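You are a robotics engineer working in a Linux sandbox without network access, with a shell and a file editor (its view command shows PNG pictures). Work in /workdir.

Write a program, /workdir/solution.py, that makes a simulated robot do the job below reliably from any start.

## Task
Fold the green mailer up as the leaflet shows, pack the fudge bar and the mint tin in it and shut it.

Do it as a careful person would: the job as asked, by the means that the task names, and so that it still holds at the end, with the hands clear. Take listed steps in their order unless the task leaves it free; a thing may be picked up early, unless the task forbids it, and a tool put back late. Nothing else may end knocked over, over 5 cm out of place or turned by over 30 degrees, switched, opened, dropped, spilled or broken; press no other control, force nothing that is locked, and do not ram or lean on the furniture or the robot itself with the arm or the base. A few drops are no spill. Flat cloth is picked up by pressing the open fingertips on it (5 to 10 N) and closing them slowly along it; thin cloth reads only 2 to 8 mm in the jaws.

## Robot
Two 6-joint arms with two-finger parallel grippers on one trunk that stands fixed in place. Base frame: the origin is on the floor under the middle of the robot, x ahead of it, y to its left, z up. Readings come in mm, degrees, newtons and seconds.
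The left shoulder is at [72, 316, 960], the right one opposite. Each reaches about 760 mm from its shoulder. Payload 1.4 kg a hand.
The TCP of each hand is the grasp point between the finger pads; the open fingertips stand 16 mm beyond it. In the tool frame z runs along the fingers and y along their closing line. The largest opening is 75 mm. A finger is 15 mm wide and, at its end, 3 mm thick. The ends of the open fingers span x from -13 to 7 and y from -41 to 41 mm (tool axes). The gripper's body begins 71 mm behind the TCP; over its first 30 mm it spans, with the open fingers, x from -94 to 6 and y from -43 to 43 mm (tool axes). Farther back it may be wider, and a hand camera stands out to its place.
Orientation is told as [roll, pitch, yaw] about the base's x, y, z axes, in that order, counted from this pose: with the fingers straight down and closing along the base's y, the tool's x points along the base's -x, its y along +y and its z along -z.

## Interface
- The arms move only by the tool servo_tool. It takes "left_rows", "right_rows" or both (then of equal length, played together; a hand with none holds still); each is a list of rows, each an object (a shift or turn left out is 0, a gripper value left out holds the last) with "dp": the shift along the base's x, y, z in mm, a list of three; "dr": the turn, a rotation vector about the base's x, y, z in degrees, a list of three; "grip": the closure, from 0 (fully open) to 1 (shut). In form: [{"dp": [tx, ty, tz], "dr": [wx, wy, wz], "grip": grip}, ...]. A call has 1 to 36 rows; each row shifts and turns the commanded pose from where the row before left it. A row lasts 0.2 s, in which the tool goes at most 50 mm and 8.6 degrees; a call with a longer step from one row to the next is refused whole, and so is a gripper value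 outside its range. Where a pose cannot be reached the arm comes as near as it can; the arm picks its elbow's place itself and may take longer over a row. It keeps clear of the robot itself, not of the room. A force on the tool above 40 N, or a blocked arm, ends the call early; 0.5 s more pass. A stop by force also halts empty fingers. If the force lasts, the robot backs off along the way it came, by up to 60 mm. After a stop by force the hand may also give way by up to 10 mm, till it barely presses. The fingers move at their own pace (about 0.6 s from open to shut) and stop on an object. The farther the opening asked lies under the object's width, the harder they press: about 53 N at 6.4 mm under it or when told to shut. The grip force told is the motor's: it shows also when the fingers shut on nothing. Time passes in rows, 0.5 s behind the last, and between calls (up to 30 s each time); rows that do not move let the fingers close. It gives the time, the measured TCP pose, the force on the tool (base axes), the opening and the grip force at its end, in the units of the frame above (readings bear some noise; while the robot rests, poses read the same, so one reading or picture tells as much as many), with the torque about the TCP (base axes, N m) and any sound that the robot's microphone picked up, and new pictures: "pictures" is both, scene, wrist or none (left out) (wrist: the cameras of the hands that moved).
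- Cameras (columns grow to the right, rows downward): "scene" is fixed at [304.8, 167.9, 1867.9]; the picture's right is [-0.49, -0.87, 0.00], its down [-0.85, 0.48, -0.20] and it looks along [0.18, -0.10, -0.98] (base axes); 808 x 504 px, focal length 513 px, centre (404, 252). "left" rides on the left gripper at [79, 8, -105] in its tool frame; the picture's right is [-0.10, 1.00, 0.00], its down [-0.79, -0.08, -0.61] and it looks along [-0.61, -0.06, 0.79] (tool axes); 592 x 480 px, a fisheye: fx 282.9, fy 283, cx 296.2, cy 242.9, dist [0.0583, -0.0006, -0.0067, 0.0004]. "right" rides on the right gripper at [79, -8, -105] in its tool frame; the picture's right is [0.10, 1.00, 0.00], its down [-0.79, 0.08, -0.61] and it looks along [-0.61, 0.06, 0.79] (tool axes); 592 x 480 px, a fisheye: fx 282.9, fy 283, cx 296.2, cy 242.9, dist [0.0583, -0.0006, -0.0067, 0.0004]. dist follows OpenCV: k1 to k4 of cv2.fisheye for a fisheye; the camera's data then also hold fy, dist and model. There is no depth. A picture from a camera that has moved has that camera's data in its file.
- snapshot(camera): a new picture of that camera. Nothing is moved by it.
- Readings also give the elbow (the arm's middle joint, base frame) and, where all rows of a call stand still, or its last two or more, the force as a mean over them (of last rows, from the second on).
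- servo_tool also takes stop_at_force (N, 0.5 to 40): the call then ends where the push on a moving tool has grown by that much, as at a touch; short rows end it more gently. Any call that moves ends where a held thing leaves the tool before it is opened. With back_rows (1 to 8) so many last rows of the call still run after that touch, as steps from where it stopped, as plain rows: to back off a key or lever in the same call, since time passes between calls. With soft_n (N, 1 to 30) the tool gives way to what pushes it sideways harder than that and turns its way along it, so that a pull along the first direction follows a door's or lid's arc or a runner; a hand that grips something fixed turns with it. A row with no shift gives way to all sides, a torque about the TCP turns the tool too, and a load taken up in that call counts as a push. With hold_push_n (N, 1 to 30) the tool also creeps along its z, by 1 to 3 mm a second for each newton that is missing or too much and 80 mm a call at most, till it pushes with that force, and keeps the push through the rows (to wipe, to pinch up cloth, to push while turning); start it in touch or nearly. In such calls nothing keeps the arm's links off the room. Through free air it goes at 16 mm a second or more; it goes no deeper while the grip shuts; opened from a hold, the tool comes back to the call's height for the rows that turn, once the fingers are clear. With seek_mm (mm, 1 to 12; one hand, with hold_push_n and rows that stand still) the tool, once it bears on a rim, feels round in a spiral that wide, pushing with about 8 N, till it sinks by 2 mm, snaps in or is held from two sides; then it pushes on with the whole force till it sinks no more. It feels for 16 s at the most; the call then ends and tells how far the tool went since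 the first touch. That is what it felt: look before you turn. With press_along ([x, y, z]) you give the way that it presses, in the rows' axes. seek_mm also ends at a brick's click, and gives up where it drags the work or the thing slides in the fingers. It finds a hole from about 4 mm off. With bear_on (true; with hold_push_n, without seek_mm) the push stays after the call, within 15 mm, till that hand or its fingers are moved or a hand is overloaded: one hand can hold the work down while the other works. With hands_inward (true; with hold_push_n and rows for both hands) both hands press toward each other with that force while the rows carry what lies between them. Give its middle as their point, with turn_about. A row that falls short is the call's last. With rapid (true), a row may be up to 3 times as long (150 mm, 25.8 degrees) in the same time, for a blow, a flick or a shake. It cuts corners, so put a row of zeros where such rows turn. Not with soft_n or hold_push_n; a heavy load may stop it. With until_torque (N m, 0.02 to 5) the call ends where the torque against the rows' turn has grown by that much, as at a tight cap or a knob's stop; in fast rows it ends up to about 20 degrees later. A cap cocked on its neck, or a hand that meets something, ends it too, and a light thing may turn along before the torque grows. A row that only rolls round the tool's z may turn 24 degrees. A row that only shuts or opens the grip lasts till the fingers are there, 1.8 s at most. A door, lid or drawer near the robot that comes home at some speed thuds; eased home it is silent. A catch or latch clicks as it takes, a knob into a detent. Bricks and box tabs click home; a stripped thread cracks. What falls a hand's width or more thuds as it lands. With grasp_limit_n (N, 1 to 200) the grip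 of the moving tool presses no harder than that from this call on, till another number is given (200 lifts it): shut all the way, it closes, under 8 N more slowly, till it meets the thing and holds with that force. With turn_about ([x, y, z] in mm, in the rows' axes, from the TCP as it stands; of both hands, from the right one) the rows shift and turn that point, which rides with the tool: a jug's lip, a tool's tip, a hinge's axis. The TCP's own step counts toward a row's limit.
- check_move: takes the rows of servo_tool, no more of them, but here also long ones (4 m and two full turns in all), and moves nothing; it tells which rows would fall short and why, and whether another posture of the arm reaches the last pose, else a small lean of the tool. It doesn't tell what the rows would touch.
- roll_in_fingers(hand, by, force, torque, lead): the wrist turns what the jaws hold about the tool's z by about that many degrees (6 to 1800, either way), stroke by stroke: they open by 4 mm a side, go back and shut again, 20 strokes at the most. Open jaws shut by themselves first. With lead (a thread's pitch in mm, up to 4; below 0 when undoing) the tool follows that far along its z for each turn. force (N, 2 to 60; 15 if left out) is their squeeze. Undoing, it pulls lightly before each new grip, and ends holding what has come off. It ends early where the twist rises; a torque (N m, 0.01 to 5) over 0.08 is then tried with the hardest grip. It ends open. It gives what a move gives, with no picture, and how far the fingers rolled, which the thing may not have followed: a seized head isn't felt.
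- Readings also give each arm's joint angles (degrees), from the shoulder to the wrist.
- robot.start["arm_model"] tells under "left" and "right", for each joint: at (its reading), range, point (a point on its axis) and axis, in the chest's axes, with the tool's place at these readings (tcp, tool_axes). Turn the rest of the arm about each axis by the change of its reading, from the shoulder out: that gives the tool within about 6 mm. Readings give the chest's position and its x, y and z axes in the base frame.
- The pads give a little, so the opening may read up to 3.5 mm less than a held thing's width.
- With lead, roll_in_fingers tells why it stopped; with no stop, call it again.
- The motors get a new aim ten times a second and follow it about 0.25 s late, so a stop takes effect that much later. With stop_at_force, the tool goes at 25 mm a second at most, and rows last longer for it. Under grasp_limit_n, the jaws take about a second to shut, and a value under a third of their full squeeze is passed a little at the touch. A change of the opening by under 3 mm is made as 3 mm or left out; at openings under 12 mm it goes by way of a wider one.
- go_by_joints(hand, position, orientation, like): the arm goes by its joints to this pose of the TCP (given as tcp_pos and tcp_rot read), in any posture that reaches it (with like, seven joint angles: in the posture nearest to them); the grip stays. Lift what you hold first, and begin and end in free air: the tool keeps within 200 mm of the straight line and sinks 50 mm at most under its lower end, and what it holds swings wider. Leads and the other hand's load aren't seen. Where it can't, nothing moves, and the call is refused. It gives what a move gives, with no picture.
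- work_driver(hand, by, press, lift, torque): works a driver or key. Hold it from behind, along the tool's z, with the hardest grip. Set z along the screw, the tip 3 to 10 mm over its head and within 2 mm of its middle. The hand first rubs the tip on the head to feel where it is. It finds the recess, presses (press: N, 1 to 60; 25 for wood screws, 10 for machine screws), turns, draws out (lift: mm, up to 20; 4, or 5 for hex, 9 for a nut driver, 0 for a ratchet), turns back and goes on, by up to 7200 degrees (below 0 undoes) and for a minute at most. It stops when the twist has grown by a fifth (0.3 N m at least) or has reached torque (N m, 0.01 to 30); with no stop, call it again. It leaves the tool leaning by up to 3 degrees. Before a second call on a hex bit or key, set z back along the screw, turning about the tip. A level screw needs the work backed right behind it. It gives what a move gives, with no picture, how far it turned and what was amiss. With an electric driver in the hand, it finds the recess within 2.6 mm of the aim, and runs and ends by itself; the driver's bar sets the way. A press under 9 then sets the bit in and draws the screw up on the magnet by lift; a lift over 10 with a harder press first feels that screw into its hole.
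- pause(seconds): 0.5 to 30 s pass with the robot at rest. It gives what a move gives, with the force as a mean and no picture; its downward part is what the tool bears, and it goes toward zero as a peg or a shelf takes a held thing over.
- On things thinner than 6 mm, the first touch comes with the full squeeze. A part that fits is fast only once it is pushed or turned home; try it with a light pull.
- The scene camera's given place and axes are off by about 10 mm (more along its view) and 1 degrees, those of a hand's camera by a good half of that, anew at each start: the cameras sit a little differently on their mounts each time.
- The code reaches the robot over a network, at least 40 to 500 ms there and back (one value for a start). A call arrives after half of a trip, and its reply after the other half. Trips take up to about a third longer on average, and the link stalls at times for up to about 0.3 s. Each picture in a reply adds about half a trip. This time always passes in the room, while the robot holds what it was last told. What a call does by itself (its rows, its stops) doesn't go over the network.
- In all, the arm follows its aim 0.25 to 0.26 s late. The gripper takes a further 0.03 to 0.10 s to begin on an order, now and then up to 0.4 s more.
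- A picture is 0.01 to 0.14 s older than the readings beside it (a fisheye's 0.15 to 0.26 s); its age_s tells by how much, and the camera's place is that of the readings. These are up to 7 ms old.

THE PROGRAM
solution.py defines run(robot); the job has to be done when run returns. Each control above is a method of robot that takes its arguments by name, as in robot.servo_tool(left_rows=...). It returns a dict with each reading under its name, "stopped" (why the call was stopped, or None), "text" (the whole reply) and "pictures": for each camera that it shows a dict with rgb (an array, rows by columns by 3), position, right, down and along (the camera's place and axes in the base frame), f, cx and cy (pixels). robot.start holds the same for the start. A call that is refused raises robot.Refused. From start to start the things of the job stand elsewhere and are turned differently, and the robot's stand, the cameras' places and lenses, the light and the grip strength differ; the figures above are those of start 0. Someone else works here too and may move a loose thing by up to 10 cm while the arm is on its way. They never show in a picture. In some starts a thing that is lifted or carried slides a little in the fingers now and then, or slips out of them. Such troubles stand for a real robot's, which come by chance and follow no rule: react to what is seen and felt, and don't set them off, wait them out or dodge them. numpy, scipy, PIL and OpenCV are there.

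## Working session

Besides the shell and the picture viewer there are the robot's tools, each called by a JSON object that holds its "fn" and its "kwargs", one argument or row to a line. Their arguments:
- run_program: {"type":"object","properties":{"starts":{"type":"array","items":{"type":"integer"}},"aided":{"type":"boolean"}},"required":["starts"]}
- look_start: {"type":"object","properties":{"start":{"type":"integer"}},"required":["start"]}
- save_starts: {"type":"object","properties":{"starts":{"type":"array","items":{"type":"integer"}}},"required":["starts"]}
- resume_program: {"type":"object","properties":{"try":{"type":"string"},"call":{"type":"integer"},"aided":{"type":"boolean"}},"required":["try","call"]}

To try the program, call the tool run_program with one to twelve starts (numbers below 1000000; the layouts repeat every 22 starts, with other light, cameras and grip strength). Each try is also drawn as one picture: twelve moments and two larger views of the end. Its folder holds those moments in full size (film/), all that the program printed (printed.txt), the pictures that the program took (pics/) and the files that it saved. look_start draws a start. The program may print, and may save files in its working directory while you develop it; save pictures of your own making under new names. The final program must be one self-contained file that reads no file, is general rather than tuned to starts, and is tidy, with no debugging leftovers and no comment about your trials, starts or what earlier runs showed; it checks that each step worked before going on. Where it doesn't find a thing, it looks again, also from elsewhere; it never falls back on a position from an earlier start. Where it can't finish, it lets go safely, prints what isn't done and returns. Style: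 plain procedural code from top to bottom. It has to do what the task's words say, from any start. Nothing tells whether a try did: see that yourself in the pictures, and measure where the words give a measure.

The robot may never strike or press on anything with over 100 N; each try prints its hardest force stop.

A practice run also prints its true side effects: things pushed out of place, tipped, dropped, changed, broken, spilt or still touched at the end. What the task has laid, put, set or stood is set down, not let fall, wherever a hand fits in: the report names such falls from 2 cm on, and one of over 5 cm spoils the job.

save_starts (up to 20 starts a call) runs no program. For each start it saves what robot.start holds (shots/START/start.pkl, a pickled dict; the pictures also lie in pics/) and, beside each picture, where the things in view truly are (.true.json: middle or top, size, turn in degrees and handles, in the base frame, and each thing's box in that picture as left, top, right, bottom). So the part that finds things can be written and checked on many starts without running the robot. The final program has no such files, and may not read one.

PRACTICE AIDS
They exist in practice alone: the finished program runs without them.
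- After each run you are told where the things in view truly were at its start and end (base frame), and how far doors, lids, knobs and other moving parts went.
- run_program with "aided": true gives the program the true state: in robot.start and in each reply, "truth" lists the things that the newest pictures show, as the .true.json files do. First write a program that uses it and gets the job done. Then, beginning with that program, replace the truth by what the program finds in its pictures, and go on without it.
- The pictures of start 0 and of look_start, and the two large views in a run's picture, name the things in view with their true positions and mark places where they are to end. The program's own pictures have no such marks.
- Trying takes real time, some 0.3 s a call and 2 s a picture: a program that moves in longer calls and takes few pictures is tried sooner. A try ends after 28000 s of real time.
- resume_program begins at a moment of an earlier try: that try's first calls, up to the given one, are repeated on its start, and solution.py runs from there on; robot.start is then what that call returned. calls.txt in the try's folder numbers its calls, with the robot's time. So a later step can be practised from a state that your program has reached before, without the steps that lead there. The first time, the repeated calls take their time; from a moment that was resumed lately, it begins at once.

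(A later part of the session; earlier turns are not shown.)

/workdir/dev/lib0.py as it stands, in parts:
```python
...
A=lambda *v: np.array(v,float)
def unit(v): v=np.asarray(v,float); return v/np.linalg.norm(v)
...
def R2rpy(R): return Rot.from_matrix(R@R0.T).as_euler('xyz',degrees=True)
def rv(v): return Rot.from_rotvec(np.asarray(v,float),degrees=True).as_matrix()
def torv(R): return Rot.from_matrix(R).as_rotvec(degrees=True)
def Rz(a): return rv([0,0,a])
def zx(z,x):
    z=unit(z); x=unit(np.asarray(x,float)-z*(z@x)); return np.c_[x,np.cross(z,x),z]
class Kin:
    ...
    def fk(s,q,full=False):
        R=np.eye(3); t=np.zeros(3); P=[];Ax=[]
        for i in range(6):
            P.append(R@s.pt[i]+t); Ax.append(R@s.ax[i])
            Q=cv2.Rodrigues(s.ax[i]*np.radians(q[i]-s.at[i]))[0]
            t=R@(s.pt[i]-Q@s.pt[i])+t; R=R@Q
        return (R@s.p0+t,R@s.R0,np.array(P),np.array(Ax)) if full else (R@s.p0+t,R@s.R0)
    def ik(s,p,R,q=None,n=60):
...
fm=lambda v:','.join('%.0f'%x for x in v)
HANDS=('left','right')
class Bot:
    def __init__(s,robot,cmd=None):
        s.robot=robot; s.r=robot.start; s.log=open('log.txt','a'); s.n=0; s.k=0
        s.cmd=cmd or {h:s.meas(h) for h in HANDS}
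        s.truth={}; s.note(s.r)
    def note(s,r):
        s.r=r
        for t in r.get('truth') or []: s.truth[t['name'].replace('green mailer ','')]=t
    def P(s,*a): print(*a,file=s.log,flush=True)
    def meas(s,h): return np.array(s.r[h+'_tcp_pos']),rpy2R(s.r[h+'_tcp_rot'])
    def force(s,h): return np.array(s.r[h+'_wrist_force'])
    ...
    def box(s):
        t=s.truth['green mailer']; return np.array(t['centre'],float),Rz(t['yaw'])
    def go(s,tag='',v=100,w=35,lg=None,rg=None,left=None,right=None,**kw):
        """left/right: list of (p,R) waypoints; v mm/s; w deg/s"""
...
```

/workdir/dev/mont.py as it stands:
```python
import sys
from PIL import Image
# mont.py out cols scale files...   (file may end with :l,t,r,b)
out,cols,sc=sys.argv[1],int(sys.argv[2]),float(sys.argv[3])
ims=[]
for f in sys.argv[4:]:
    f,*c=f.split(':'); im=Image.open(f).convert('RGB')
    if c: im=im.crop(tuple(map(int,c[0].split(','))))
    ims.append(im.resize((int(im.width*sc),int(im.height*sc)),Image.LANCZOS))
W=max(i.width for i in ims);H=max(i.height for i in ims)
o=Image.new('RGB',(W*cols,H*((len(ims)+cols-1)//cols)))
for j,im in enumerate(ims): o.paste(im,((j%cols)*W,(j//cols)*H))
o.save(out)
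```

{"fn": "run_program", "kwargs": {
  "starts": [0],
  "aided": true
}}

```text
start 0: the program ran to its end; ended at 70 s after 32 calls; force stops 0; side effects: favour is still touched; picture: runs/010_start0/film.png
truly, at the start (base frame, mm): green mailer middle [486.0, 256.0, 741.0], turned -158.0 degrees; fudge bar middle [556.0, 480.0, 749.0], turned -37.0 degrees; green mailer inside top [487.0, 253.0, 743.0], turned -158.0 degrees; mint tin middle [545.0, -157.0, 749.0], turned 26.0 degrees; chocolate mousse middle [400.0, -600.0, 769.0], turned -90.0 degrees; green mailer right front ear middle [347.0, 295.0, 741.0], turned to -0.0 degrees (shut 90.0, open 0.0); pistachio mousse middle [400.0, -675.0, 769.0], turned -90.0 degrees; green mailer front wall middle [454.0, 338.0, 741.0], turned to 0.0 degrees (shut 90.0, open 0.0); green mailer right inner wall middle [305.0, 185.0, 741.0], turned to -0.0 degrees (shut 90.0, open 0.0); green mailer right wall top middle [337.0, 198.0, 741.0], turned to -0.0 degrees (shut 90.0, open 0.0); green mailer right outer wall middle [370.0, 210.0, 741.0], turned to -0.0 degrees (shut 90.0, open 0.0); raspberry mousse middle [400.0, -750.0, 769.0], turned -90.0 degrees; green mailer left front ear middle [561.0, 379.0, 741.0], turned to -0.0 degrees (shut 90.0, open 0.0)
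truly, at the end (base frame, mm): green mailer middle [486.0, 256.0, 741.0], turned -158.0 degrees; fudge bar middle [556.0, 480.0, 749.0], turned -37.0 degrees; green mailer inside top [487.0, 253.0, 743.0], turned -158.0 degrees; mint tin middle [545.0, -157.0, 749.0], turned 26.0 degrees; green mailer front wall middle [454.0, 338.0, 742.0], turned to 0.0 degrees (shut 90.0, open 0.0); green mailer left front ear middle [561.0, 379.0, 742.0], turned to -0.0 degrees (shut 90.0, open 0.0); green mailer left outer wall middle [602.0, 302.0, 741.0], turned to -0.0 degrees (shut 90.0, open 0.0); green mailer left wall top middle [634.0, 315.0, 741.0], turned to -0.0 degrees (shut 90.0, open 0.0); green mailer back wall middle [518.0, 174.0, 741.0], turned to -0.0 degrees (shut 90.0, open 0.0); green mailer right back ear middle [411.0, 133.0, 741.0], turned to 0.0 degrees (shut 90.0, open 0.0); green mailer left back ear middle [625.0, 218.0, 741.0], turned to 0.0 degrees (shut 90.0, open 0.0); green mailer right lid wing middle [452.0, 55.0, 741.0], turned to 0.0 degrees (shut 90.0, open 0.0); green mailer right front ear middle [347.0, 295.0, 742.0], turned to -0.0 degrees (shut 90.0, open 0.0); green mailer left inner wall middle [666.0, 328.0, 741.0], turned to 0.0 degrees (shut 90.0, open 0.0); green mailer right outer wall middle [370.0, 210.0, 742.0], turned to 0.0 degrees (shut 90.0, open 0.0); green mailer right inner wall middle [305.0, 185.0, 741.0], turned to -0.0 degrees (shut 90.0, open 0.0)
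truly, parts that move: green mailer right front ear turns from 90 (shut) to 0 (open) degrees: -0 at the start, -0 to -0 on the way, -0 at the end; green mailer front wall turns from 90 (shut) to 0 (open) degrees: 0 at the start, 0 to 0 on the way, 0 at the end; green mailer right inner wall turns from 90 (shut) to 0 (open) degrees: -0 at the start, -0 to -0 on the way, -0 at the end; green mailer right wall top turns from 90 (shut) to 0 (open) degrees: -0 at the start, -0 to -0 on the way, -0 at the end; green mailer right outer wall turns from 90 (shut) to 0 (open) degrees: -0 at the start, -0 to -0 on the way, 0 at the end; green mailer left front ear turns from 90 (shut) to 0 (open) degrees: -0 at the start, -0 to -0 on the way, -0 at the end; green mailer left outer wall turns from 90 (shut) to 0 (open) degrees: -0 at the start, -0 to -0 on the way, -0 at the end; green mailer left wall top turns from 90 (shut) to 0 (open) degrees: 0 at the start, 0 to 0 on the way, -0 at the end
```

```bash
cd /workdir; R=$(ls -d runs/* | tail -1); cat $R/log.txt; python3 dev/mont.py /tmp/a.png 4 .5 $(ls $R/pics/*right.png | tail -10 | head -8 )
```

```text
1 pre l:498,311,814 e0,0,3 F-6,-1,1 box486,256,741,-158 
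2 down l:500,308,750 e3,-3,19 F-4,-1,4 box486,256,741,-158 
3 pre r:296,46,824 e5,-23,17 F-0,-0,0 box486,256,741,-158  right OOR: row 16 (row 16: the arm would meet the robot's body; short by 8.0 mm and 3.0 degrees)
4 down r:296,46,824 e-5,-92,92 F1,-1,1 box486,256,741,-158  right OOR: row 1 (row 1: the arm would meet the robot's body; short by 16.0 mm and 0.0 degrees)
5 up r:296,47,844 e-9,-93,87 F2,2,-2 box486,256,741,-158 
6 up r:303,50,863 e-10,-93,86 F-0,0,-2 box486,256,741,-158 
7 up r:310,53,882 e-10,-93,84 F0,0,-2 box486,256,741,-158 
8 back r:295,46,822 e-6,-92,90 F-0,0,1 box486,256,741,-158 
9 up r:334,63,867 e-9,-92,90 F-1,-1,0 box486,256,741,-158 
10 a30 r:354,71,865 e-9,-92,90 F-2,-1,0 box486,256,741,-158 
11 a60 r:373,78,884 e-9,-93,90 F-1,-2,0 box486,256,741,-158 
12 back r:325,58,844 e-9,-93,84 F1,1,-2 box486,256,741,-158 
13 wait r:325,58,845 e-9,-93,85 F1,0,-1 box486,256,741,-158 
14 a30 r:355,72,864 e-9,-91,89 F-2,-1,0 box486,256,741,-158 
15 a60 r:373,79,884 e-8,-91,90 F-3,-1,0 box486,256,741,-158 
16 a90 r:395,90,891 e-10,-91,89 F-5,-4,0 box486,256,741,-158 
17 back r:326,59,844 e-8,-92,85 F4,2,-2 box486,256,741,-158 
18 wait r:325,59,843 e-9,-92,84 F2,-1,-2 box486,256,741,-158 
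19 a30 r:354,72,865 e-10,-91,90 F-0,2,-2 box486,256,741,-158 
20 a60 r:371,79,883 e-10,-92,89 F-4,-2,2 box486,256,741,-158 
21 a90 r:396,88,890 e-10,-93,89 F-4,-2,1 box486,256,741,-158 
22 a120 r:420,98,883 e-9,-92,89 F-4,-4,1 box486,256,741,-158 
23 back r:325,58,844 e-9,-94,85 F2,0,0 box486,256,741,-158 
24 wait r:326,58,844 e-8,-94,85 F1,0,-1 box486,256,741,-158 
25 a30 r:355,71,864 e-9,-93,88 F-2,-1,0 box486,256,741,-158 
26 a60 r:373,78,884 e-8,-92,90 F-2,-2,0 box486,256,741,-158 
27 a90 r:395,88,890 e-10,-92,89 F-4,-2,0 box486,256,741,-158 
28 a120 r:420,96,883 e-10,-94,88 F-2,-2,0 box486,256,741,-158 
29 a150 r:437,105,864 e-10,-92,89 F-6,-3,2 box486,256,741,-158 
30 back r:325,58,844 e-9,-93,85 F2,2,-1 box486,256,741,-158 
31 wait r:325,58,844 e-9,-93,85 F1,0,-2 box486,256,741,-158 
32 wait r:325,58,844 e-9,-93,85 F2,0,-2 box486,256,741,-158 
```

View /tmp/a.png

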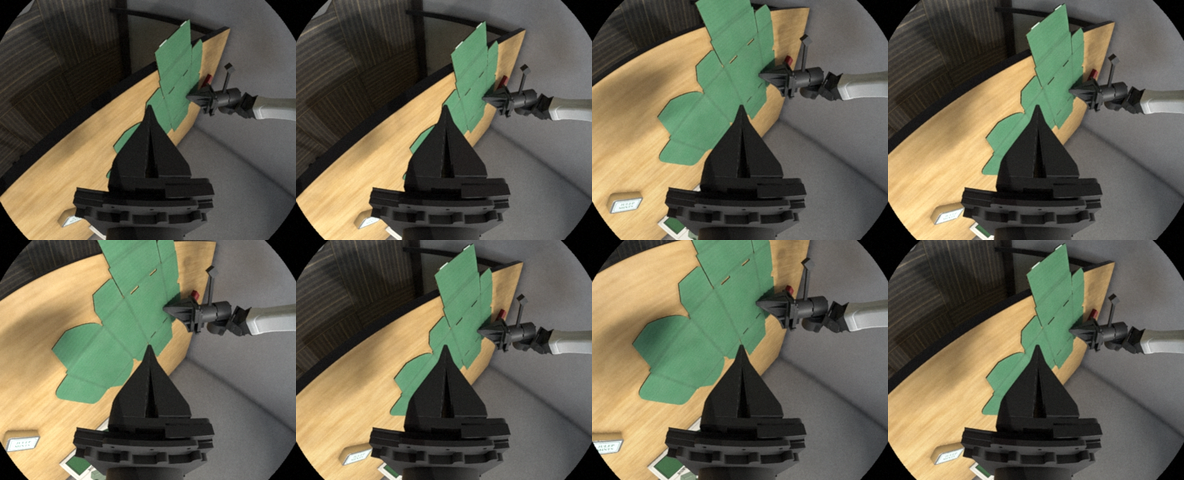

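```bash
cd /workdir; python3 - <<'E'
s=open('dev/lib0.py').read()
s=s.replace("        return r\n    def snap","        if 'out of reach' in r['text'] and s.strict: raise Oor()\n        return r\n    strict=True\n    def check(s,**paths):\n        kw={}\n        for h,P in paths.items():\n            cur=s.cmd[h]; rows=[]\n            for p,R in P:\n                R=cur[1] if R is None else R\n                rows.append({'dp':(p-cur[0]).tolist(),'dr':torv(R@cur[1].T).tolist()}); cur=(p,R)\n            kw[h+'_rows']=rows\n        return s.robot.check_move(**kw)['text']\n    def snap")
s=s.replace("class Bot:","class Oor(Exception): pass\nS=lambda a:np.sin(np.radians(a)); C=lambda a:np.cos(np.radians(a))\ntip=lambda p,R,y=0: (p-R@A(0,y,16),R)\nclass Bot:")
open('dev/lib0.py','w').write(s)
E
cat > solution.py <<'E'
import sys; sys.path.insert(0,'/workdir/dev')
from lib0 import *
def run(robot):
    b=Bot(robot); rng=np.random.default_rng(0); D=[]
    Rd=zx([0,0,-1],[-1,0,0])
    def rand(sg,lo,hi):
        t=rng.uniform(0,70); a=rng.uniform(-60,150)*sg
        z=A(S(t)*C(a),S(t)*S(a),-C(t)); Q=rv(unit(np.cross([0,0,-1],z))*t)@Rz(sg*rng.uniform(-70,140))@Rd
        return rng.uniform(lo,hi),Q
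    t0=time.time()
    b.go('park',left=(A(330,480,950),Rd),right=(A(400,-250,900),Rd),v=200)
    for i in range(400):
        p,Q=rand(1,(300,-350,750),(450,50,850)); p2=p+A(-250,rng.uniform(-80,80),0)
        P=[(p,Q),(p2,Q)]
        D.append(('right',dict(b.cmd),dict(b.r),P,b.check(right=P)))
    b.P(time.time()-t0)
    for k,(Rl,g) in enumerate(((Rd,0),(Rd,1),(zx([0,-1,-1],[-1,0,0]),1),(Rz(-90)@Rd,1),(zx([.7,-1,-1],[0,0,-1]),0))):
        b.go('park',left=(A(400,100,850),Rl),right=(A(400,-300,850),Rd),v=200,lg=g,rg=g)
        for i in range(120):
            p,Q=rand(1,(310,-200,770),(480,-150,900)); p2=p+A(0,380,0)
            P=[(p,Q),(p2,Q)]
            D.append(('right',dict(b.cmd),dict(b.r),P,b.check(right=P)))
    pickle.dump(({k:v for k,v in robot.start.items() if k!='pictures'},D),open('guard.pkl','wb'))
    b.P(time.time()-t0)
E
```

```text
(no output)
```

{"fn": "run_program", "kwargs": {
  "starts": [0]
}}

```text
start 0: the program ran to its end; ended at 197 s after 1006 calls; force stops 0; side effects: none; picture: runs/011_start0/film.png
truly, at the start (base frame, mm): green mailer middle [486.0, 256.0, 741.0], turned -158.0 degrees; fudge bar middle [556.0, 480.0, 749.0], turned -37.0 degrees; green mailer inside top [487.0, 253.0, 743.0], turned -158.0 degrees; mint tin middle [545.0, -157.0, 749.0], turned 26.0 degrees; chocolate mousse middle [400.0, -600.0, 769.0], turned -90.0 degrees; green mailer right front ear middle [347.0, 295.0, 741.0], turned to -0.0 degrees (shut 90.0, open 0.0); pistachio mousse middle [400.0, -675.0, 769.0], turned -90.0 degrees; green mailer front wall middle [454.0, 338.0, 741.0], turned to 0.0 degrees (shut 90.0, open 0.0); green mailer right inner wall middle [305.0, 185.0, 741.0], turned to -0.0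 degrees (shut 90.0, open 0.0); green mailer right wall top middle [337.0, 198.0, 741.0], turned to -0.0 degrees (shut 90.0, open 0.0); green mailer right outer wall middle [370.0, 210.0, 741.0], turned to -0.0 degrees (shut 90.0, open 0.0); raspberry mousse middle [400.0, -750.0, 769.0], turned -90.0 degrees; green mailer left front ear middle [561.0, 379.0, 741.0], turned to -0.0 degrees (shut 90.0, open 0.0)
truly, at the end (base frame, mm): green mailer middle [486.0, 256.0, 741.0], turned -158.0 degrees; fudge bar middle [556.0, 480.0, 749.0], turned -37.0 degrees; green mailer inside top [487.0, 253.0, 743.0], turned -158.0 degrees; mint tin middle [545.0, -157.0, 749.0], turned 26.0 degrees; green mailer right back ear middle [411.0, 134.0, 741.0], turned to 0.0 degrees (shut 90.0, open 0.0); green mailer right lid wing middle [452.0, 55.0, 741.0], turned to 0.0 degrees (shut 90.0, open 0.0); green mailer right outer wall middle [370.0, 210.0, 741.0], turned to -0.0 degrees (shut 90.0, open 0.0); green mailer right wall top middle [337.0, 198.0, 741.0], turned to -0.0 degrees (shut 90.0, open 0.0); green mailer right inner wall middle [305.0, 185.0, 741.0], turned to -0.0 degrees (shut 90.0, open 0.0); green mailer back wall middle [518.0, 174.0, 741.0], turned to -0.0 degrees (shut 90.0, open 0.0); green mailer lid middle [550.0, 94.0, 741.0], turned to -0.0 degrees (shut 90.0, open 0.0); green mailer right front ear middle [347.0, 295.0, 741.0], turned to -0.0 degrees (shut 90.0, open 0.0); green mailer tuck flap middle [580.0, 17.0, 741.0], turned to -0.0 degrees (shut 90.0, open 0.0); green mailer front wall middle [454.0, 338.0, 741.0], turned to 0.0 degrees (shut 90.0, open 0.0); green mailer left lid wing middle [648.0, 132.0, 741.0], turned to 0.0 degrees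 (shut 90.0, open 0.0); green mailer left back ear middle [625.0, 218.0, 741.0], turned to 0.0 degrees (shut 90.0, open 0.0)
truly, parts that move: green mailer right front ear turns from 90 (shut) to 0 (open) degrees: -0 at the start, -0 to -0 on the way, -0 at the end; green mailer front wall turns from 90 (shut) to 0 (open) degrees: 0 at the start, 0 to 0 on the way, 0 at the end; green mailer right inner wall turns from 90 (shut) to 0 (open) degrees: -0 at the start, -0 to -0 on the way, -0 at the end; green mailer right wall top turns from 90 (shut) to 0 (open) degrees: -0 at the start, -0 to -0 on the way, -0 at the end; green mailer right outer wall turns from 90 (shut) to 0 (open) degrees: -0 at the start, -0 to -0 on the way, -0 at the end; green mailer left front ear turns from 90 (shut) to 0 (open) degrees: -0 at the start, -0 to -0 on the way, -0 at the end; green mailer right lid wing turns from 90 (shut) to 0 (open) degrees: 0 at the start, 0 to 0 on the way, 0 at the end; green mailer tuck flap turns from 90 (shut) to 0 (open) degrees: -0 at the start, -0 to -0 on the way, -0 at the end
```

```bash
cd /workdir; R=$(ls -d runs/* | tail -1); cat $R/log.txt | cut -c1-100; python3 - <<E
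import pickle,re,collections
s,D=pickle.load(open('$R/guard.pkl','rb'))
c=collections.Counter(re.sub(r'[\d.]+','#',d[4]) for d in D)
for k,v in c.most_common(12): print(v,k[:260])
E
```

```text
1 park l:329,481,950 e-1,1,0 F-5,-1,-2 r:400,-251,902 e0,-1,2 F0,-0,-0  
80.78963375091553
2 park l:400,99,851 e-0,-1,1 F-6,3,-0 r:401,-300,852 e1,0,2 F1,-0,1  
3 park l:400,100,851 e0,-0,1 F-2,1,-0 r:400,-299,851 e0,1,1 F1,1,-0  
4 park l:401,100,852 e1,-0,2 F-0,-1,1 r:400,-299,851 e0,1,1 F1,0,1  
5 park l:400,100,849 e-0,0,-1 F5,-4,1 r:400,-299,851 e0,1,1 F0,-0,1  
6 park l:400,100,849 e0,-0,-1 F2,-2,0 r:400,-299,851 e0,1,1 F0,-1,0  
207.60502743721008
343 right hand would fall short: row # (row #: the arm would meet the robot's body; short by # mm and # degrees; no clear posture reaches the last pose from here)
271 right hand would fall short: row # (row #: the arm would meet the other arm; short by # mm and # degrees; no clear posture reaches the last pose from here)
60 right hand would fall short: row # (row #: the arm would meet the other arm; short by # mm and # degrees; no clear posture reaches the last pose from here; it does with the tool turned by [#, -#, #] degrees about the base axes)
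60 right hand would fall short: row # (row #: the arm would meet the other arm; short by # mm and # degrees; no clear posture reaches the last pose from here; it does with the tool turned by [#, -#, -#] degrees about the base axes)
47 right hand would fall short: row # (row #: joint # at its end (# is at the shoulder); short by # mm and # degrees; no clear posture reaches the last pose from here)
46 right hand would fall short: row #, # (row #: joint # at its end (# is at the shoulder); short by # mm and # degrees; no clear posture reaches the last pose from here)
36 every row is in reach
23 right hand would fall short: row # (row #: the arm would meet the other arm; short by # mm and # degrees; no clear posture reaches the last pose from here; it does with the tool turned by [#, #, #] degrees about the base axes)
17 right hand would fall short: row # (row #: the arm would meet the other arm; short by # mm and # degrees; another posture of the arm reaches the last pose)
15 right hand would fall short: row # (row #: the arm can't take that pose from this posture; short by # mm and # degrees; no clear posture reaches the last pose from here)
14 right hand would fall short: row # (row #: the arm would meet the other arm; short by # mm and # degrees; no clear posture reaches the last pose from here; it does with the tool turned by [-#, -#, -#] degrees about the base axes)
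7 right hand would fall short: row #, # (row #: joint # at its end (# is at the shoulder); short by # mm and # degrees; no clear posture reaches the last pose from here; it does with the tool turned by [#, -#, -#] degrees about the base axes)
```

```bash
cd /workdir; cp runs/011_start0/guard.pkl dev/; cat > dev/guardfit.py <<'E'
import sys; sys.path.insert(0,'/workdir/dev')
from lib0 import *
import re
from scipy.optimize import least_squares
s,D=pickle.load(open('/workdir/dev/guard.pkl','rb'))
K={h:Kin(s,h) for h in HANDS}
def q6(r,h): return np.array(r[h+'_joint angles'])[[0,1,3,4,5,6]]
body=[];arm=[]
for h,cmd,r,P,t in D:
    m=re.match(r"right hand would fall short: row 2 \(row 2: the arm would meet the (robot's body|other arm); short by ([\d.]+) mm and ([\d.]+)",t)
    if not m or float(m[3])>.5: continue
    p=P[1][0]-unit(P[1][0]-P[0][0])*float(m[2]); q,e,lim=K[h].ik(p,P[1][1],q6(r,h))
    if e>1: continue
    (body if 'body' in m[1] else arm).append((q,q6(r,'left'),r['left_width'],r['right_width']))
print(len(body),len(arm))
pickle.dump((s,body,arm),open('/workdir/dev/guard2.pkl','wb'))
for q,*_ in body[:22]:
    p,R,Pj,Ax=K['right'].fk(q,True)
    print(fm(p),'| E',fm(Pj[2]),'J4',fm(Pj[3]),'J5',fm(Pj[4]),'W',fm(p+R@A(-44,0,-167)),'cam',fm(p+R@A(85,-8,-122)),'fl',fm(p+R@A(-94,0,-75)))
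E
python3 dev/guardfit.py
```

```text
349 449
314,-250,792 | E 160,-195,1193 J4 169,-184,941 J5 215,-137,888 W 189,-163,873 cam 243,-280,920 fl 249,-149,788
207,-140,850 | E 68,-291,1224 J4 215,-132,1094 J5 248,-96,1026 W 221,-125,1021 cam 177,-238,958 fl 244,-66,938
235,-294,822 | E 85,-314,1224 J4 233,-396,1037 J5 248,-404,955 W 215,-386,967 cam 206,-439,840 fl 240,-288,942
279,-225,807 | E 33,-313,1219 J4 188,-239,1035 J5 246,-212,980 W 212,-228,967 cam 291,-327,915 fl 214,-161,886
319,-290,812 | E 39,-300,1221 J4 194,-302,1022 J5 272,-304,992 W 242,-304,966 cam 179,-327,847 fl 339,-284,931
185,-220,770 | E 178,-310,1205 J4 267,-317,969 J5 289,-319,888 W 251,-316,898 cam 124,-264,898 fl 282,-284,803
269,11,787 | E 112,-138,1177 J4 165,28,994 J5 183,84,935 W 171,48,924 cam 175,-75,864 fl 242,98,866
218,-243,823 | E 35,-302,1220 J4 232,-286,1063 J5 272,-283,989 W 232,-286,990 cam 214,-377,889 fl 239,-199,933
164,-55,842 | E 135,-251,1215 J4 240,-184,995 J5 291,-151,938 W 260,-172,925 cam 133,-195,881 fl 273,-74,889
294,-61,811 | E 98,-232,1217 J4 163,-116,1003 J5 200,-52,964 W 184,-80,942 cam 286,-167,915 fl 202,-9,868
312,-109,805 | E 110,-218,1213 J4 160,-137,979 J5 198,-75,937 W 180,-103,917 cam 180,-42,794 fl 273,-151,911
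202,-118,846 | E 54,-317,1221 J4 122,-125,1073 J5 142,-71,1012 W 129,-106,1002 cam 63,-151,890 fl 224,-92,961
235,-213,841 | E -78,-335,1168 J4 141,-279,1057 J5 208,-263,1009 W 174,-272,991 cam 242,-349,901 fl 179,-179,942
272,-8,756 | E 142,-178,1191 J4 231,-47,995 J5 264,2,935 W 243,-30,925 cam 330,-106,852 fl 213,38,850
293,-198,777 | E 97,-280,1223 J4 169,-240,984 J5 231,-206,939 W 200,-223,921 cam 313,-295,888 fl 199,-157,840
257,-80,836 | E 63,-298,1223 J4 158,-229,1000 J5 224,-181,979 W 202,-197,951 cam 305,-218,863 fl 180,-98,927
212,-187,841 | E 43,-314,1220 J4 207,-179,1086 J5 245,-148,1018 W 215,-173,1013 cam 202,-292,947 fl 226,-109,931
239,-308,848 | E -62,-367,1170 J4 134,-260,1053 J5 196,-226,1009 W 165,-242,990 cam 113,-346,918 fl 254,-227,936
276,-210,769 | E 125,-258,1218 J4 244,-180,1009 J5 278,-158,935 W 245,-180,936 cam 342,-265,890 fl 209,-144,844
227,-287,800 | E 42,-301,1221 J4 222,-287,1045 J5 271,-283,977 W 232,-286,973 cam 174,-386,898 fl 269,-227,895
231,-272,790 | E 50,-299,1222 J4 208,-320,1026 J5 260,-328,961 W 221,-322,955 cam 154,-215,903 fl 267,-357,867
249,-70,782 | E 190,-228,1190 J4 187,-230,938 J5 259,-190,924 W 238,-202,893 cam 163,-192,779 fl 297,-116,882
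```

```bash
cd /workdir; cat > dev/shape.py <<'E'
import sys; sys.path.insert(0,'/workdir/dev')
from lib0 import *
def seg(a,b,n): return np.linspace(a,b,n)
def spheres(K,q,width,sg):
    """groups of sphere centres"""
    p,R,P,Ax=K.fk(q,True); T=lambda X:np.asarray(X,float)@R.T+p
    w=width/2; G={}
    G['tip']=T([[0,s*(w+2),z] for s in(-1,1) for z in(10,0)]+[[x,s*(w+4),-15] for s in(-1,1) for x in (0,-20)])
    G['fing']=T([[x,s*(w+10),-50] for s in(-1,1) for x in(-3,-25,-50,-85)]+[[x,s*(w+7),-32] for s in(-1,1) for x in(-2,-22,-42)])
    G['plate']=T([[x,y,-75] for x in(-85,-58,-30,-3) for y in(-35,0,35)])
    G['motor']=T(seg([-44,0,-100],[-44,0,-140],3))
    G['box']=T([[-88,y,-100] for y in (-15,15)])
    G['bar']=T(seg([-10,0,-118],[70,sg*8,-118],6))
    G['cam']=T([[87,sg*8,-116]])
    W=T([-44,0,-167]); G['w']=W[None]
    G['j5']=seg(W+(P[4]-W)*.9,W+(P[4]-W)*1.6,2)
    G['j4']=seg(P[3]-Ax[3]*10,P[3]+Ax[3]*10,2)
    d=unit(P[3]-P[2]); n=np.cross(Ax[3],d); n*=np.sign(n[2])
    G['fore']=seg(P[2]+n*58+d*45,P[3],8)
    G['upper']=seg(P[1],P[2],8)
    return G
def boxd(X,lo,hi): return np.linalg.norm(np.maximum(0,np.maximum(lo-X,X-hi)),axis=-1)
if __name__=='__main__':
    from scipy.optimize import least_squares
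    import collections
    s,body,arm=pickle.load(open('/workdir/dev/guard2.pkl','rb')); K={h:Kin(s,h) for h in HANDS}
    B=[spheres(K['right'],q,wr,-1) for q,ql,wl,wr in body]; names=list(B[0])
    AA=[]
    for q,ql,wl,wr in arm:
        a=spheres(K['right'],q,wr,-1); b=spheres(K['left'],ql,wl,1)
        AA.append([[np.linalg.norm(a[m][:,None]-b[n][None],axis=-1).min() for n in names] for m in names])
    AA=np.array(AA); r0=np.array([5,12,15,32,18,8,17,35,35,35,30,35.])
    def dist(x):
        r=x[:12]; 
        db=np.array([[boxd(G[n],A(-200,-500,x[13]),A(x[12],500,x[14])).min() for n in names] for G in B])-r
        da=(AA-r[:,None]-r[None]).reshape(len(AA),-1)
        return db,da
    def f(x):
        db,da=dist(x); return np.r_[db.min(1)-x[15],da.min(1)-x[16],(x[:12]-r0)*.3,(x[15]-x[16])*.3]
    x=least_squares(f,np.r_[r0,145,860,905,10,10],loss='soft_l1',f_scale=3).x
    print(dict(zip(names,x[:12].round())),x[12:]); db,da=dist(x)
    print(np.percentile(db.min(1),[2,10,50,90,98]),np.percentile(da.min(1),[2,10,50,90,98]))
    print(collections.Counter(names[i] for i in db.argmin(1)),collections.Counter(names[i//12]+'-'+names[i%12] for i in da.argmin(1)).most_common(10))
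E
python3 dev/shape.py
```

```text
{'tip': np.float64(8.0), 'fing': np.float64(7.0), 'plate': np.float64(9.0), 'motor': np.float64(5.0), 'box': np.float64(10.0), 'bar': np.float64(11.0), 'cam': np.float64(17.0), 'w': np.float64(40.0), 'j5': np.float64(42.0), 'j4': np.float64(35.0), 'fore': np.float64(52.0), 'upper': np.float64(41.0)} [ 79.6 820.2 935.7 -17.3  -8. ]
[-17.3 -17.3 -17.3 -17.3 -17.3] [-17.  -13.7  -8.3  -0.9   4.2]
Counter({'upper': 343, 'cam': 6}) [('j5-j5', 114), ('j5-fore', 29), ('j5-plate', 26), ('j5-cam', 25), ('j5-bar', 21), ('j5-w', 20), ('plate-fing', 17), ('j5-fing', 16), ('fing-plate', 16), ('plate-plate', 14)]
```

```bash
cd /workdir; sed -i "s/for n in names\] for G in B\])-r/+(99 if n=='upper' else 0) for n in names] for G in B])-r/; s/.min() +(99/.min()+(99/" dev/shape.py; sed -i "s/dict(zip(names,x\[:12\].round()))/dict(zip(names,x[:12].round().tolist()))/" dev/shape.py; python3 dev/shape.py
```

```text
{'tip': 10.0, 'fing': 9.0, 'plate': 10.0, 'motor': 6.0, 'box': 11.0, 'bar': 12.0, 'cam': 12.0, 'w': 21.0, 'j5': 43.0, 'j4': 47.0, 'fore': 42.0, 'upper': 42.0} [187.6 786.5 863.3 -10.1  -9.6]
[-22.1 -11.7  -9.8  -9.    0.1] [-17.6 -15.3  -9.9  -1.3   5. ]
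Counter({'tip': 107, 'fing': 78, 'cam': 64, 'plate': 44, 'bar': 24, 'j5': 19, 'box': 6, 'j4': 6, 'w': 1}) [('j5-j5', 118), ('j5-j4', 38), ('j5-bar', 26), ('j5-plate', 23), ('plate-fing', 20), ('j5-fing', 20), ('fing-plate', 18), ('j5-cam', 14), ('j4-j5', 14), ('plate-tip', 14)]
```

```bash
cd /workdir; cat > /tmp/f.py <<'E'
import sys; sys.path.insert(0,'/workdir/dev')
from shape import *
from scipy.optimize import least_squares
import collections
s,body,arm=pickle.load(open('/workdir/dev/guard2.pkl','rb')); K={h:Kin(s,h) for h in HANDS}
B=[spheres(K['right'],q,wr,-1) for q,ql,wl,wr in body]; names=list(B[0])[:-1]
X={n:np.array([G[n] for G in B]) for n in names}
r0=np.array([5,12,15,32,18,8,17,35,35,35,30.])
def dist(x): return np.stack([boxd(X[n],A(-200,-500,x[12]),A(x[11],500,x[13])).min(1) for n in names],1)-x[:11]
for init in ([145,820,850],[170,830,850],[130,800,860],[180,845,852]):
    o=least_squares(lambda x:np.r_[dist(x).min(1),(x[:11]-r0-10)*.1],np.r_[r0+10,init],loss='soft_l1',f_scale=2); x=o.x
    d=dist(x); print(o.cost.round(),dict(zip(names,x[:11].round().tolist())),x[11:],np.percentile(d.min(1),[2,10,50,90,98]),collections.Counter(names[i] for i in d.argmin(1)))
E
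python3 /tmp/f.py
```

```text
1318.0 {'tip': 9.0, 'fing': 17.0, 'plate': 24.0, 'motor': 33.0, 'box': 11.0, 'bar': 10.0, 'cam': 19.0, 'w': 35.0, 'j5': 39.0, 'j4': 47.0, 'fore': 40.0} [162.4 794.2 852.4] [-9.1 -3.8 -0.   3.5 17.1] Counter({'fing': 146, 'cam': 82, 'plate': 58, 'tip': 31, 'w': 17, 'bar': 5, 'j4': 5, 'motor': 4, 'j5': 1})
1386.0 {'tip': 7.0, 'fing': 16.0, 'plate': 22.0, 'motor': 32.0, 'box': 9.0, 'bar': 21.0, 'cam': 17.0, 'w': 34.0, 'j5': 38.0, 'j4': 45.0, 'fore': 40.0} [163.9 806.2 852.8] [-10.3  -3.9  -0.    3.5  16.8] Counter({'fing': 147, 'cam': 71, 'plate': 58, 'tip': 28, 'bar': 19, 'w': 15, 'j4': 5, 'motor': 4, 'j5': 1, 'box': 1})
1352.0 {'tip': 21.0, 'fing': 30.0, 'plate': 30.0, 'motor': 45.0, 'box': 22.0, 'bar': 13.0, 'cam': 31.0, 'w': 48.0, 'j5': 50.0, 'j4': 59.0, 'fore': 40.0} [150.7 800.  846. ] [-6.2 -3.8 -0.   4.4 16.3] Counter({'fing': 182, 'cam': 90, 'tip': 30, 'w': 19, 'plate': 18, 'j4': 5, 'motor': 3, 'j5': 1, 'box': 1})
1386.0 {'tip': 7.0, 'fing': 16.0, 'plate': 22.0, 'motor': 32.0, 'box': 9.0, 'bar': 21.0, 'cam': 17.0, 'w': 34.0, 'j5': 38.0, 'j4': 45.0, 'fore': 40.0} [164.  806.2 852.9] [-10.3  -3.9  -0.    3.5  16.8] Counter({'fing': 147, 'cam': 71, 'plate': 59, 'tip': 28, 'bar': 19, 'w': 15, 'j4': 5, 'motor': 4, 'j5': 1})
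```

```bash
cd /workdir
cat >> dev/shape.py <<'E'
RB=dict(tip=15,fing=25,plate=30,motor=42,box=25,bar=18,cam=28,w=45,j5=48,j4=56,fore=45)
RA=dict(tip=12,fing=15,plate=17,motor=32,box=16,bar=13,cam=20,w=36,j5=42,j4=48,fore=42,upper=42)
def clear(K,q,w):
    G={h:spheres(K[h],q[h],w[h],1 if h=='left' else -1) for h in HANDS}
    body=min((boxd(G[h][n],A(-200,-500,805),A(152,500,848)).min()-r,h+' '+n) for h in HANDS for n,r in RB.items())
    X={h:np.vstack([G[h][n] for n in RA]) for h in HANDS}; r=np.concatenate([[RA[n]]*len(G['left'][n]) for n in RA]); nm=sum([[n]*len(G['left'][n]) for n in RA],[])
    d=np.linalg.norm(X['left'][:,None]-X['right'][None],axis=-1)-r[:,None]-r[None]; i,j=np.unravel_index(d.argmin(),d.shape)
    return body,(d[i,j],nm[i]+'-'+nm[j])
E
cat > dev/dry.py <<'E'
import sys,os,json; sys.path.insert(0,'/workdir/dev')
from shape import *
import importlib.util
class Fake:
    class Refused(Exception): pass
    def __init__(s,n):
        s.start=pickle.load(open(f'/workdir/shots/{n}/start.pkl','rb')); s.start['truth']=json.load(open(f'/workdir/shots/{n}/pics/000_scene.true.json'))['things']
        s.K={h:Kin(s.start,h) for h in HANDS}; s.q={h:s.K[h].at.copy() for h in HANDS}; s.c={h:s.K[h].fk(s.q[h]) for h in HANDS}; s.w={h:75 for h in HANDS}; s.n=0
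    def servo_tool(s,left_rows=None,right_rows=None,**k):
        rows={h:r for h,r in (('left',left_rows),('right',right_rows)) if r}; s.n+=1; W=[(99,''),(99,''),(99,'')]
        for i in range(len(next(iter(rows.values())))):
            for h,R in rows.items():
                s.c[h]=(s.c[h][0]+R[i].get('dp',0),rv(R[i].get('dr',[0,0,0]))@s.c[h][1]); s.w[h]=75*(1-R[i].get('grip',1-s.w[h]/75))
                s.q[h],e,l=s.K[h].ik(*s.c[h],s.q[h]); W[2]=min(W[2],(l if e<1 else -e,h+(' lim '+fm(s.q[h]) if e<1 else ' reach')))
            c=clear(s.K,s.q,s.w); W[0]=min(W[0],c[0]); W[1]=min(W[1],c[1])
        for w in W:
            if w[0]<5: print('call',s.n,'%.0f'%w[0],w[1])
        return s.reply()
    def reply(s):
        r=dict(s.start); r['text']=''
        for h in HANDS: r[h+'_tcp_pos']=s.c[h][0]; r[h+'_tcp_rot']=R2rpy(s.c[h][1]); r[h+'_width']=s.w[h]
        return r
    def snapshot(s,camera): return s.reply()
    def pause(s,**k): return s.reply()
if __name__=='__main__':
    os.chdir('/tmp'); open('log.txt','w'); sys.path.insert(0,'/workdir'); import solution
    solution.run(Fake(int(sys.argv[1])))
E
sed -i 's/^if __name__==.__main__.:$/if __name__=="__main__" and 0:/' dev/shape.py
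cat > solution.py <<'E'
import sys; sys.path.insert(0,'/workdir/dev')
from lib0 import *
def run(robot):
    b=Bot(robot); c,B=b.box(); c[2]=740
    W=lambda u,v,z: c+B@A(u,v,z)
    Rl=zx([.3,-1,-1],[-1,0,0])
    b.go('pre',left=[(A(300,450,950),None),tip(W(-30,-35,60),Rl)],lg=1,v=200)
    b.go('down',left=tip(W(-30,-35,-20),Rl),v=50)
    Rr=zx([0.0,.85,-.5],[0,0,-1])
    Rr=zx([0.0,.85,-.5],[1,0,0])
    def F(u,z,v=30): return tip(W(u,v,z),Rr)
    Rr=zx([0.05,.85,-.5],[-1,0,0])
    b.go('pre',right=[(A(300,-100,900),None),F(200,60,90)],rg=1,v=200)
    b.go('down',right=[F(200,-8,90),F(200,-12,35)],v=80,pictures='both')
    for z in (10,30,50):
        b.go('up',right=F(200-z*.4,z),v=50)
    b.go('back',right=F(200,-12,35),v=50,pictures='both')
    b.go('up',right=[F(190,30),F(160,30)],v=50)
    for top in (60,90,120,150):
        for a in range(30,top+1,30):
            b.go('a%d'%a,right=F(93+52*C(a),52*S(a)+2),v=60,pictures='both' if a==top else None)
        b.go('back',right=[F(93+52*C(a),52*S(a)) for a in range(top,15,-15)]+[F(170,12)],v=100)
        b.go('wait',right=[b.cmd['right']]*15,pictures='wrist')
    b.go('wait',right=[b.cmd['right']]*36)
E
python3 dev/dry.py 0
```

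```text
(no output)
```

{"fn": "run_program", "kwargs": {
  "starts": [0],
  "aided": true
}}

```text
start 0: the program ran to its end; ended at 71 s after 32 calls; force stops 0; side effects: favour is still touched; favour right side is still touched; picture: runs/012_start0/film.png
truly, at the start (base frame, mm): green mailer middle [486.0, 256.0, 741.0], turned -158.0 degrees; fudge bar middle [556.0, 480.0, 749.0], turned -37.0 degrees; green mailer inside top [487.0, 253.0, 743.0], turned -158.0 degrees; mint tin middle [545.0, -157.0, 749.0], turned 26.0 degrees; chocolate mousse middle [400.0, -600.0, 769.0], turned -90.0 degrees; green mailer right front ear middle [347.0, 295.0, 741.0], turned to -0.0 degrees (shut 90.0, open 0.0); pistachio mousse middle [400.0, -675.0, 769.0], turned -90.0 degrees; green mailer front wall middle [454.0, 338.0, 741.0], turned to 0.0 degrees (shut 90.0, open 0.0); green mailer right inner wall middle [305.0, 185.0, 741.0], turned to -0.0 degrees (shut 90.0, open 0.0); green mailer right wall top middle [337.0, 198.0, 741.0], turned to -0.0 degrees (shut 90.0, open 0.0); green mailer right outer wall middle [370.0, 210.0, 741.0], turned to -0.0 degrees (shut 90.0, open 0.0); raspberry mousse middle [400.0, -750.0, 769.0], turned -90.0 degrees; green mailer left front ear middle [561.0, 379.0, 741.0], turned to -0.0 degrees (shut 90.0, open 0.0)
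truly, at the end (base frame, mm): green mailer middle [484.0, 257.0, 741.0], turned -160.0 degrees; fudge bar middle [556.0, 480.0, 749.0], turned -37.0 degrees; green mailer inside top [486.0, 253.0, 743.0], turned -160.0 degrees; mint tin middle [545.0, -157.0, 749.0], turned 26.0 degrees; green mailer right back ear middle [406.0, 136.0, 742.0], turned to 0.0 degrees (shut 90.0, open 0.0); green mailer front wall middle [454.0, 339.0, 742.0], turned to 0.0 degrees (shut 90.0, open 0.0); green mailer right wall top middle [334.0, 202.0, 742.0], turned to 0.8 degrees (shut 90.0, open 0.0); green mailer right inner wall middle [302.0, 190.0, 742.0], turned to 0.1 degrees (shut 90.0, open 0.0); green mailer right outer wall middle [367.0, 214.0, 741.0], turned to -0.0 degrees (shut 90.0, open 0.0); green mailer left front ear middle [563.0, 377.0, 742.0], turned to 0.0 degrees (shut 90.0, open 0.0); green mailer left outer wall middle [602.0, 299.0, 742.0], turned to 0.0 degrees (shut 90.0, open 0.0); green mailer right lid wing middle [445.0, 56.0, 742.0], turned to 0.0 degrees (shut 90.0, open 0.0); green mailer left wall top middle [635.0, 311.0, 742.0], turned to -0.0 degrees (shut 90.0, open 0.0); green mailer back wall middle [515.0, 174.0, 742.0], turned to 0.0 degrees (shut 90.0, open 0.0); green mailer left back ear middle [622.0, 215.0, 742.0], turned to 0.0 degrees (shut 90.0, open 0.0); green mailer right front ear middle [347.0, 299.0, 742.0], turned to 0.0 degrees (shut 90.0, open 0.0)
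truly, parts that move: green mailer right front ear turns from 90 (shut) to 0 (open) degrees: -0 at the start, -0 to -0 on the way, 0 at the end; green mailer front wall turns from 90 (shut) to 0 (open) degrees: 0 at the start, 0 to 0 on the way, 0 at the end; green mailer right inner wall turns from 90 (shut) to 0 (open) degrees: -0 at the start, -3.5 to 0.1 on the way, 0.1 at the end; green mailer right wall top turns from 90 (shut) to 0 (open) degrees: -0 at the start, -2.9 to 0.8 on the way, 0.8 at the end; green mailer right outer wall turns from 90 (shut) to 0 (open) degrees: -0 at the start, -0 to 1.5 on the way, -0 at the end; green mailer left front ear turns from 90 (shut) to 0 (open) degrees: -0 at the start, -0 to -0 on the way, 0 at the end; green mailer left outer wall turns from 90 (shut) to 0 (open) degrees: -0 at the start, -0 to -0 on the way, 0 at the end; green mailer left wall top turns from 90 (shut) to 0 (open) degrees: 0 at the start, 0 to 0 on the way, -0 at the end
```

```bash
cd /workdir; R=$(ls -d runs/* | tail -1); cat $R/log.txt; python3 dev/mont.py /tmp/a.png 4 .5 $(ls $R/pics/*right.png | tail -10 | head -8 )
```

```text
1 pre l:498,311,814 e0,0,3 F-6,-1,1 box486,256,741,-158 
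2 down l:500,308,750 e3,-3,19 F-4,-1,4 box486,256,741,-158 
3 pre r:337,82,811 e4,-2,2 F-1,-0,3 box486,256,741,-158 
4 down r:336,133,759 e23,-2,23 F2,-9,7 box486,256,741,-158 
5 up r:325,140,762 e11,-1,4 F0,-1,0 box485,256,741,-159 
6 up r:325,141,774 e2,-3,-4 F0,0,-1 box485,256,742,-159 
7 up r:329,144,792 e-0,-3,-6 F1,1,-2 box485,256,742,-159 
8 back r:320,142,759 e7,7,23 F-2,-4,7 box485,257,742,-160 riw=-4 row=2 rwt=-3 
9 up r:348,155,780 e-0,0,2 F-1,-2,1 box485,257,741,-160 riw=-2 row=1 rwt=-2 
10 a30 r:369,162,778 e0,-0,1 F-4,-2,2 box485,257,741,-160 riw=-2 row=1 rwt=-2 
11 a60 r:386,170,797 e0,0,2 F-1,0,-0 box485,257,741,-160 riw=-2 row=1 rwt=-2 
12 back r:342,153,765 e3,2,4 F3,2,-2 box485,257,741,-160 rwt=1 
13 wait r:342,152,764 e3,2,4 F2,1,0 box485,257,741,-160 rwt=1 
14 a30 r:368,164,777 e-0,2,1 F-4,-2,-1 box485,257,741,-160 rwt=1 
15 a60 r:385,171,795 e-1,1,0 F4,2,-2 box485,257,741,-160 rwt=1 
16 a90 r:410,180,804 e-0,1,1 F-7,-4,3 box485,257,741,-160 rwt=1 
17 back r:344,154,764 e5,4,4 F1,0,-0 box485,257,741,-160 rwt=1 
18 wait r:344,154,764 e5,4,4 F1,1,0 box485,257,741,-160 rwt=1 
19 a30 r:368,164,779 e-0,2,3 F-2,-2,1 box485,257,741,-160 rwt=1 
20 a60 r:386,170,797 e0,1,2 F-2,-2,1 box485,257,741,-160 rwt=1 
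21 a90 r:409,180,804 e-1,0,2 F-4,-3,1 box485,257,741,-160 rwt=1 
22 a120 r:434,189,797 e-0,-0,2 F-6,-4,3 box485,257,741,-160 rwt=1 
23 back r:342,154,765 e3,3,5 F4,3,-3 box485,257,741,-160 rwt=1 
24 wait r:341,153,764 e2,2,4 F1,1,-1 box485,257,741,-160 rwt=1 
25 a30 r:369,163,778 e0,0,2 F-2,-2,0 box485,257,741,-160 rwt=1 
26 a60 r:385,170,796 e-1,1,1 F-2,-1,-1 box485,257,741,-160 rwt=1 
27 a90 r:409,180,803 e-1,1,1 F-4,-2,2 box485,257,741,-160 rwt=1 
28 a120 r:434,189,796 e-1,-1,1 F-4,-2,1 box485,257,741,-160 rwt=1 
29 a150 r:451,197,778 e-1,1,2 F-4,-2,1 box485,257,741,-160 rwt=1 
30 back r:342,154,764 e3,3,4 F2,2,-1 box484,257,741,-160 rwt=1 
31 wait r:342,153,764 e3,3,4 F0,0,-0 box484,257,741,-160 rwt=1 
32 wait r:342,153,764 e3,3,4 F1,0,0 box484,257,741,-160 rwt=1 
```

View /tmp/a.png

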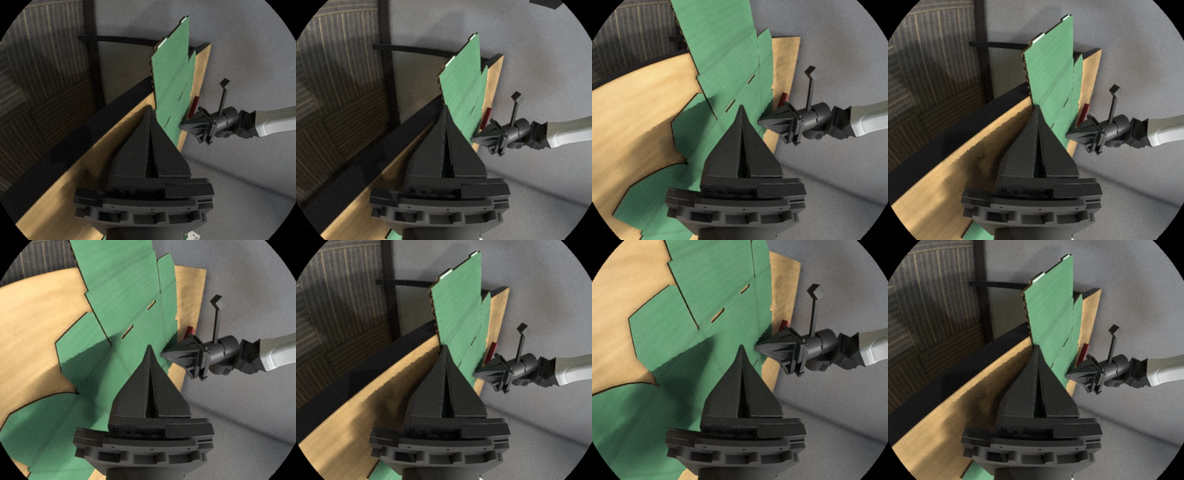

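```bash
cd /workdir; cat > solution.py <<'E'
import sys; sys.path.insert(0,'/workdir/dev')
from lib0 import *
def run(robot):
    b=Bot(robot); c,B=b.box(); c[2]=740
    W=lambda u,v,z: c+B@A(u,v,z)
    Rl=zx([.3,-1,-1],[-1,0,0])
    b.go('pre',left=[(A(300,450,950),None),tip(W(-30,-35,60),Rl)],lg=1,v=200)
    b.go('down',left=tip(W(-30,-35,-20),Rl),v=50)
    def F(u,z,v=0,t=30): return tip(W(u,v,z),B@zx([-S(t),-.3,-C(t)],[0,1,0]))
    b.go('pre',right=[(A(300,-100,900),None),F(238,60)],rg=1,v=200)
    b.go('down',right=[F(238,-22),F(210,-22)],v=80,pictures='wrist')
    for z in (10,30,50):
        b.go('up',right=F(205-z*.6,z),v=50)
    b.go('back',right=F(210,-12),v=50,pictures='both')
    b.go('up',right=[F(190,30),F(160,30,t=50)],v=50)
    for top in (60,90,120):
        for a in range(30,top+1,30):
            b.go('a%d'%a,right=F(93+52*C(a),52*S(a)+2,t=55),v=60,pictures='both' if a==top else None)
        b.go('back',right=[F(93+52*C(a),52*S(a),t=55) for a in range(top,15,-15)]+[F(170,12,t=50),F(200,5,t=35)],v=100)
        b.go('wait',right=[b.cmd['right']]*15,pictures='wrist')
    b.go('wait',right=[b.cmd['right']]*36)
E
python3 dev/dry.py 0
```

```text
call 3 4 right plate
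call 4 -17 right plate
```

```bash
cd /workdir; cat > solution.py <<'E'
import sys; sys.path.insert(0,'/workdir/dev')
from lib0 import *
def run(robot):
    b=Bot(robot); c,B=b.box(); c[2]=740
    W=lambda u,v,z: c+B@A(u,v,z)
    Rl=zx([0,-.6,-1],[-1,0,0])
    b.go('pre',left=tip(W(-50,0,60),Rl),lg=1,v=200)
    b.go('down',left=[tip(W(-50,0,0),Rl),tip(W(-50,0,-22),Rl)],v=50)
    c,B=b.box(); c[2]=740
    def F(u,z,t=12,y=-37.5): return tip(W(u,0,z),B@zx([-S(t),0,-C(t)],[0,-1,0]),y)
    b.go('pre',right=F(245,50),rg=0,v=200)
    b.go('down',right=F(240,-3),v=50)
    b.go('in',right=F(208,-3),v=40)
    b.go('up',right=[F(208,12),F(203,28,20),F(190,48,30),F(170,62,40),F(150,65,50)],v=100,pictures='wrist')
    b.go('out',right=[F(190,35,50),F(250,15,50)],v=80,pictures='both')
    b.go('away',right=F(290,100,12),left=tip(W(-50,0,60),Rl),v=150)
    c,B=b.box(); c[2]=740
    # pinch on the left side: inner finger is -y
    def G(t,z=-12,u=-156,w=75): return tip(W(u,0,z),B@zx([-S(t),0,-C(t)],[0,-1,0]),-w/2)
    b.go('pre',left=G(0,40),lg=0,v=150)
    b.go('down',left=[G(0,0),G(0,-15)],v=40,pictures='wrist')
    b.go('pinch',left=[G(0,-15)]*6,lg=1,grasp_limit_n=6,pictures='wrist'); b.P(b.r['left_width'],b.r['left_finger_force'])
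    for t in (8,16,24,32):
        b.go('roll',left=G(t,-15),pictures='wrist',w=25); b.P(b.r['left_width'],b.r['left_finger_force'])
    b.go('open',left=[G(32,-15)]*4,lg=0,pictures='both')
E
python3 dev/dry.py 19
```

```text
(no output)
```

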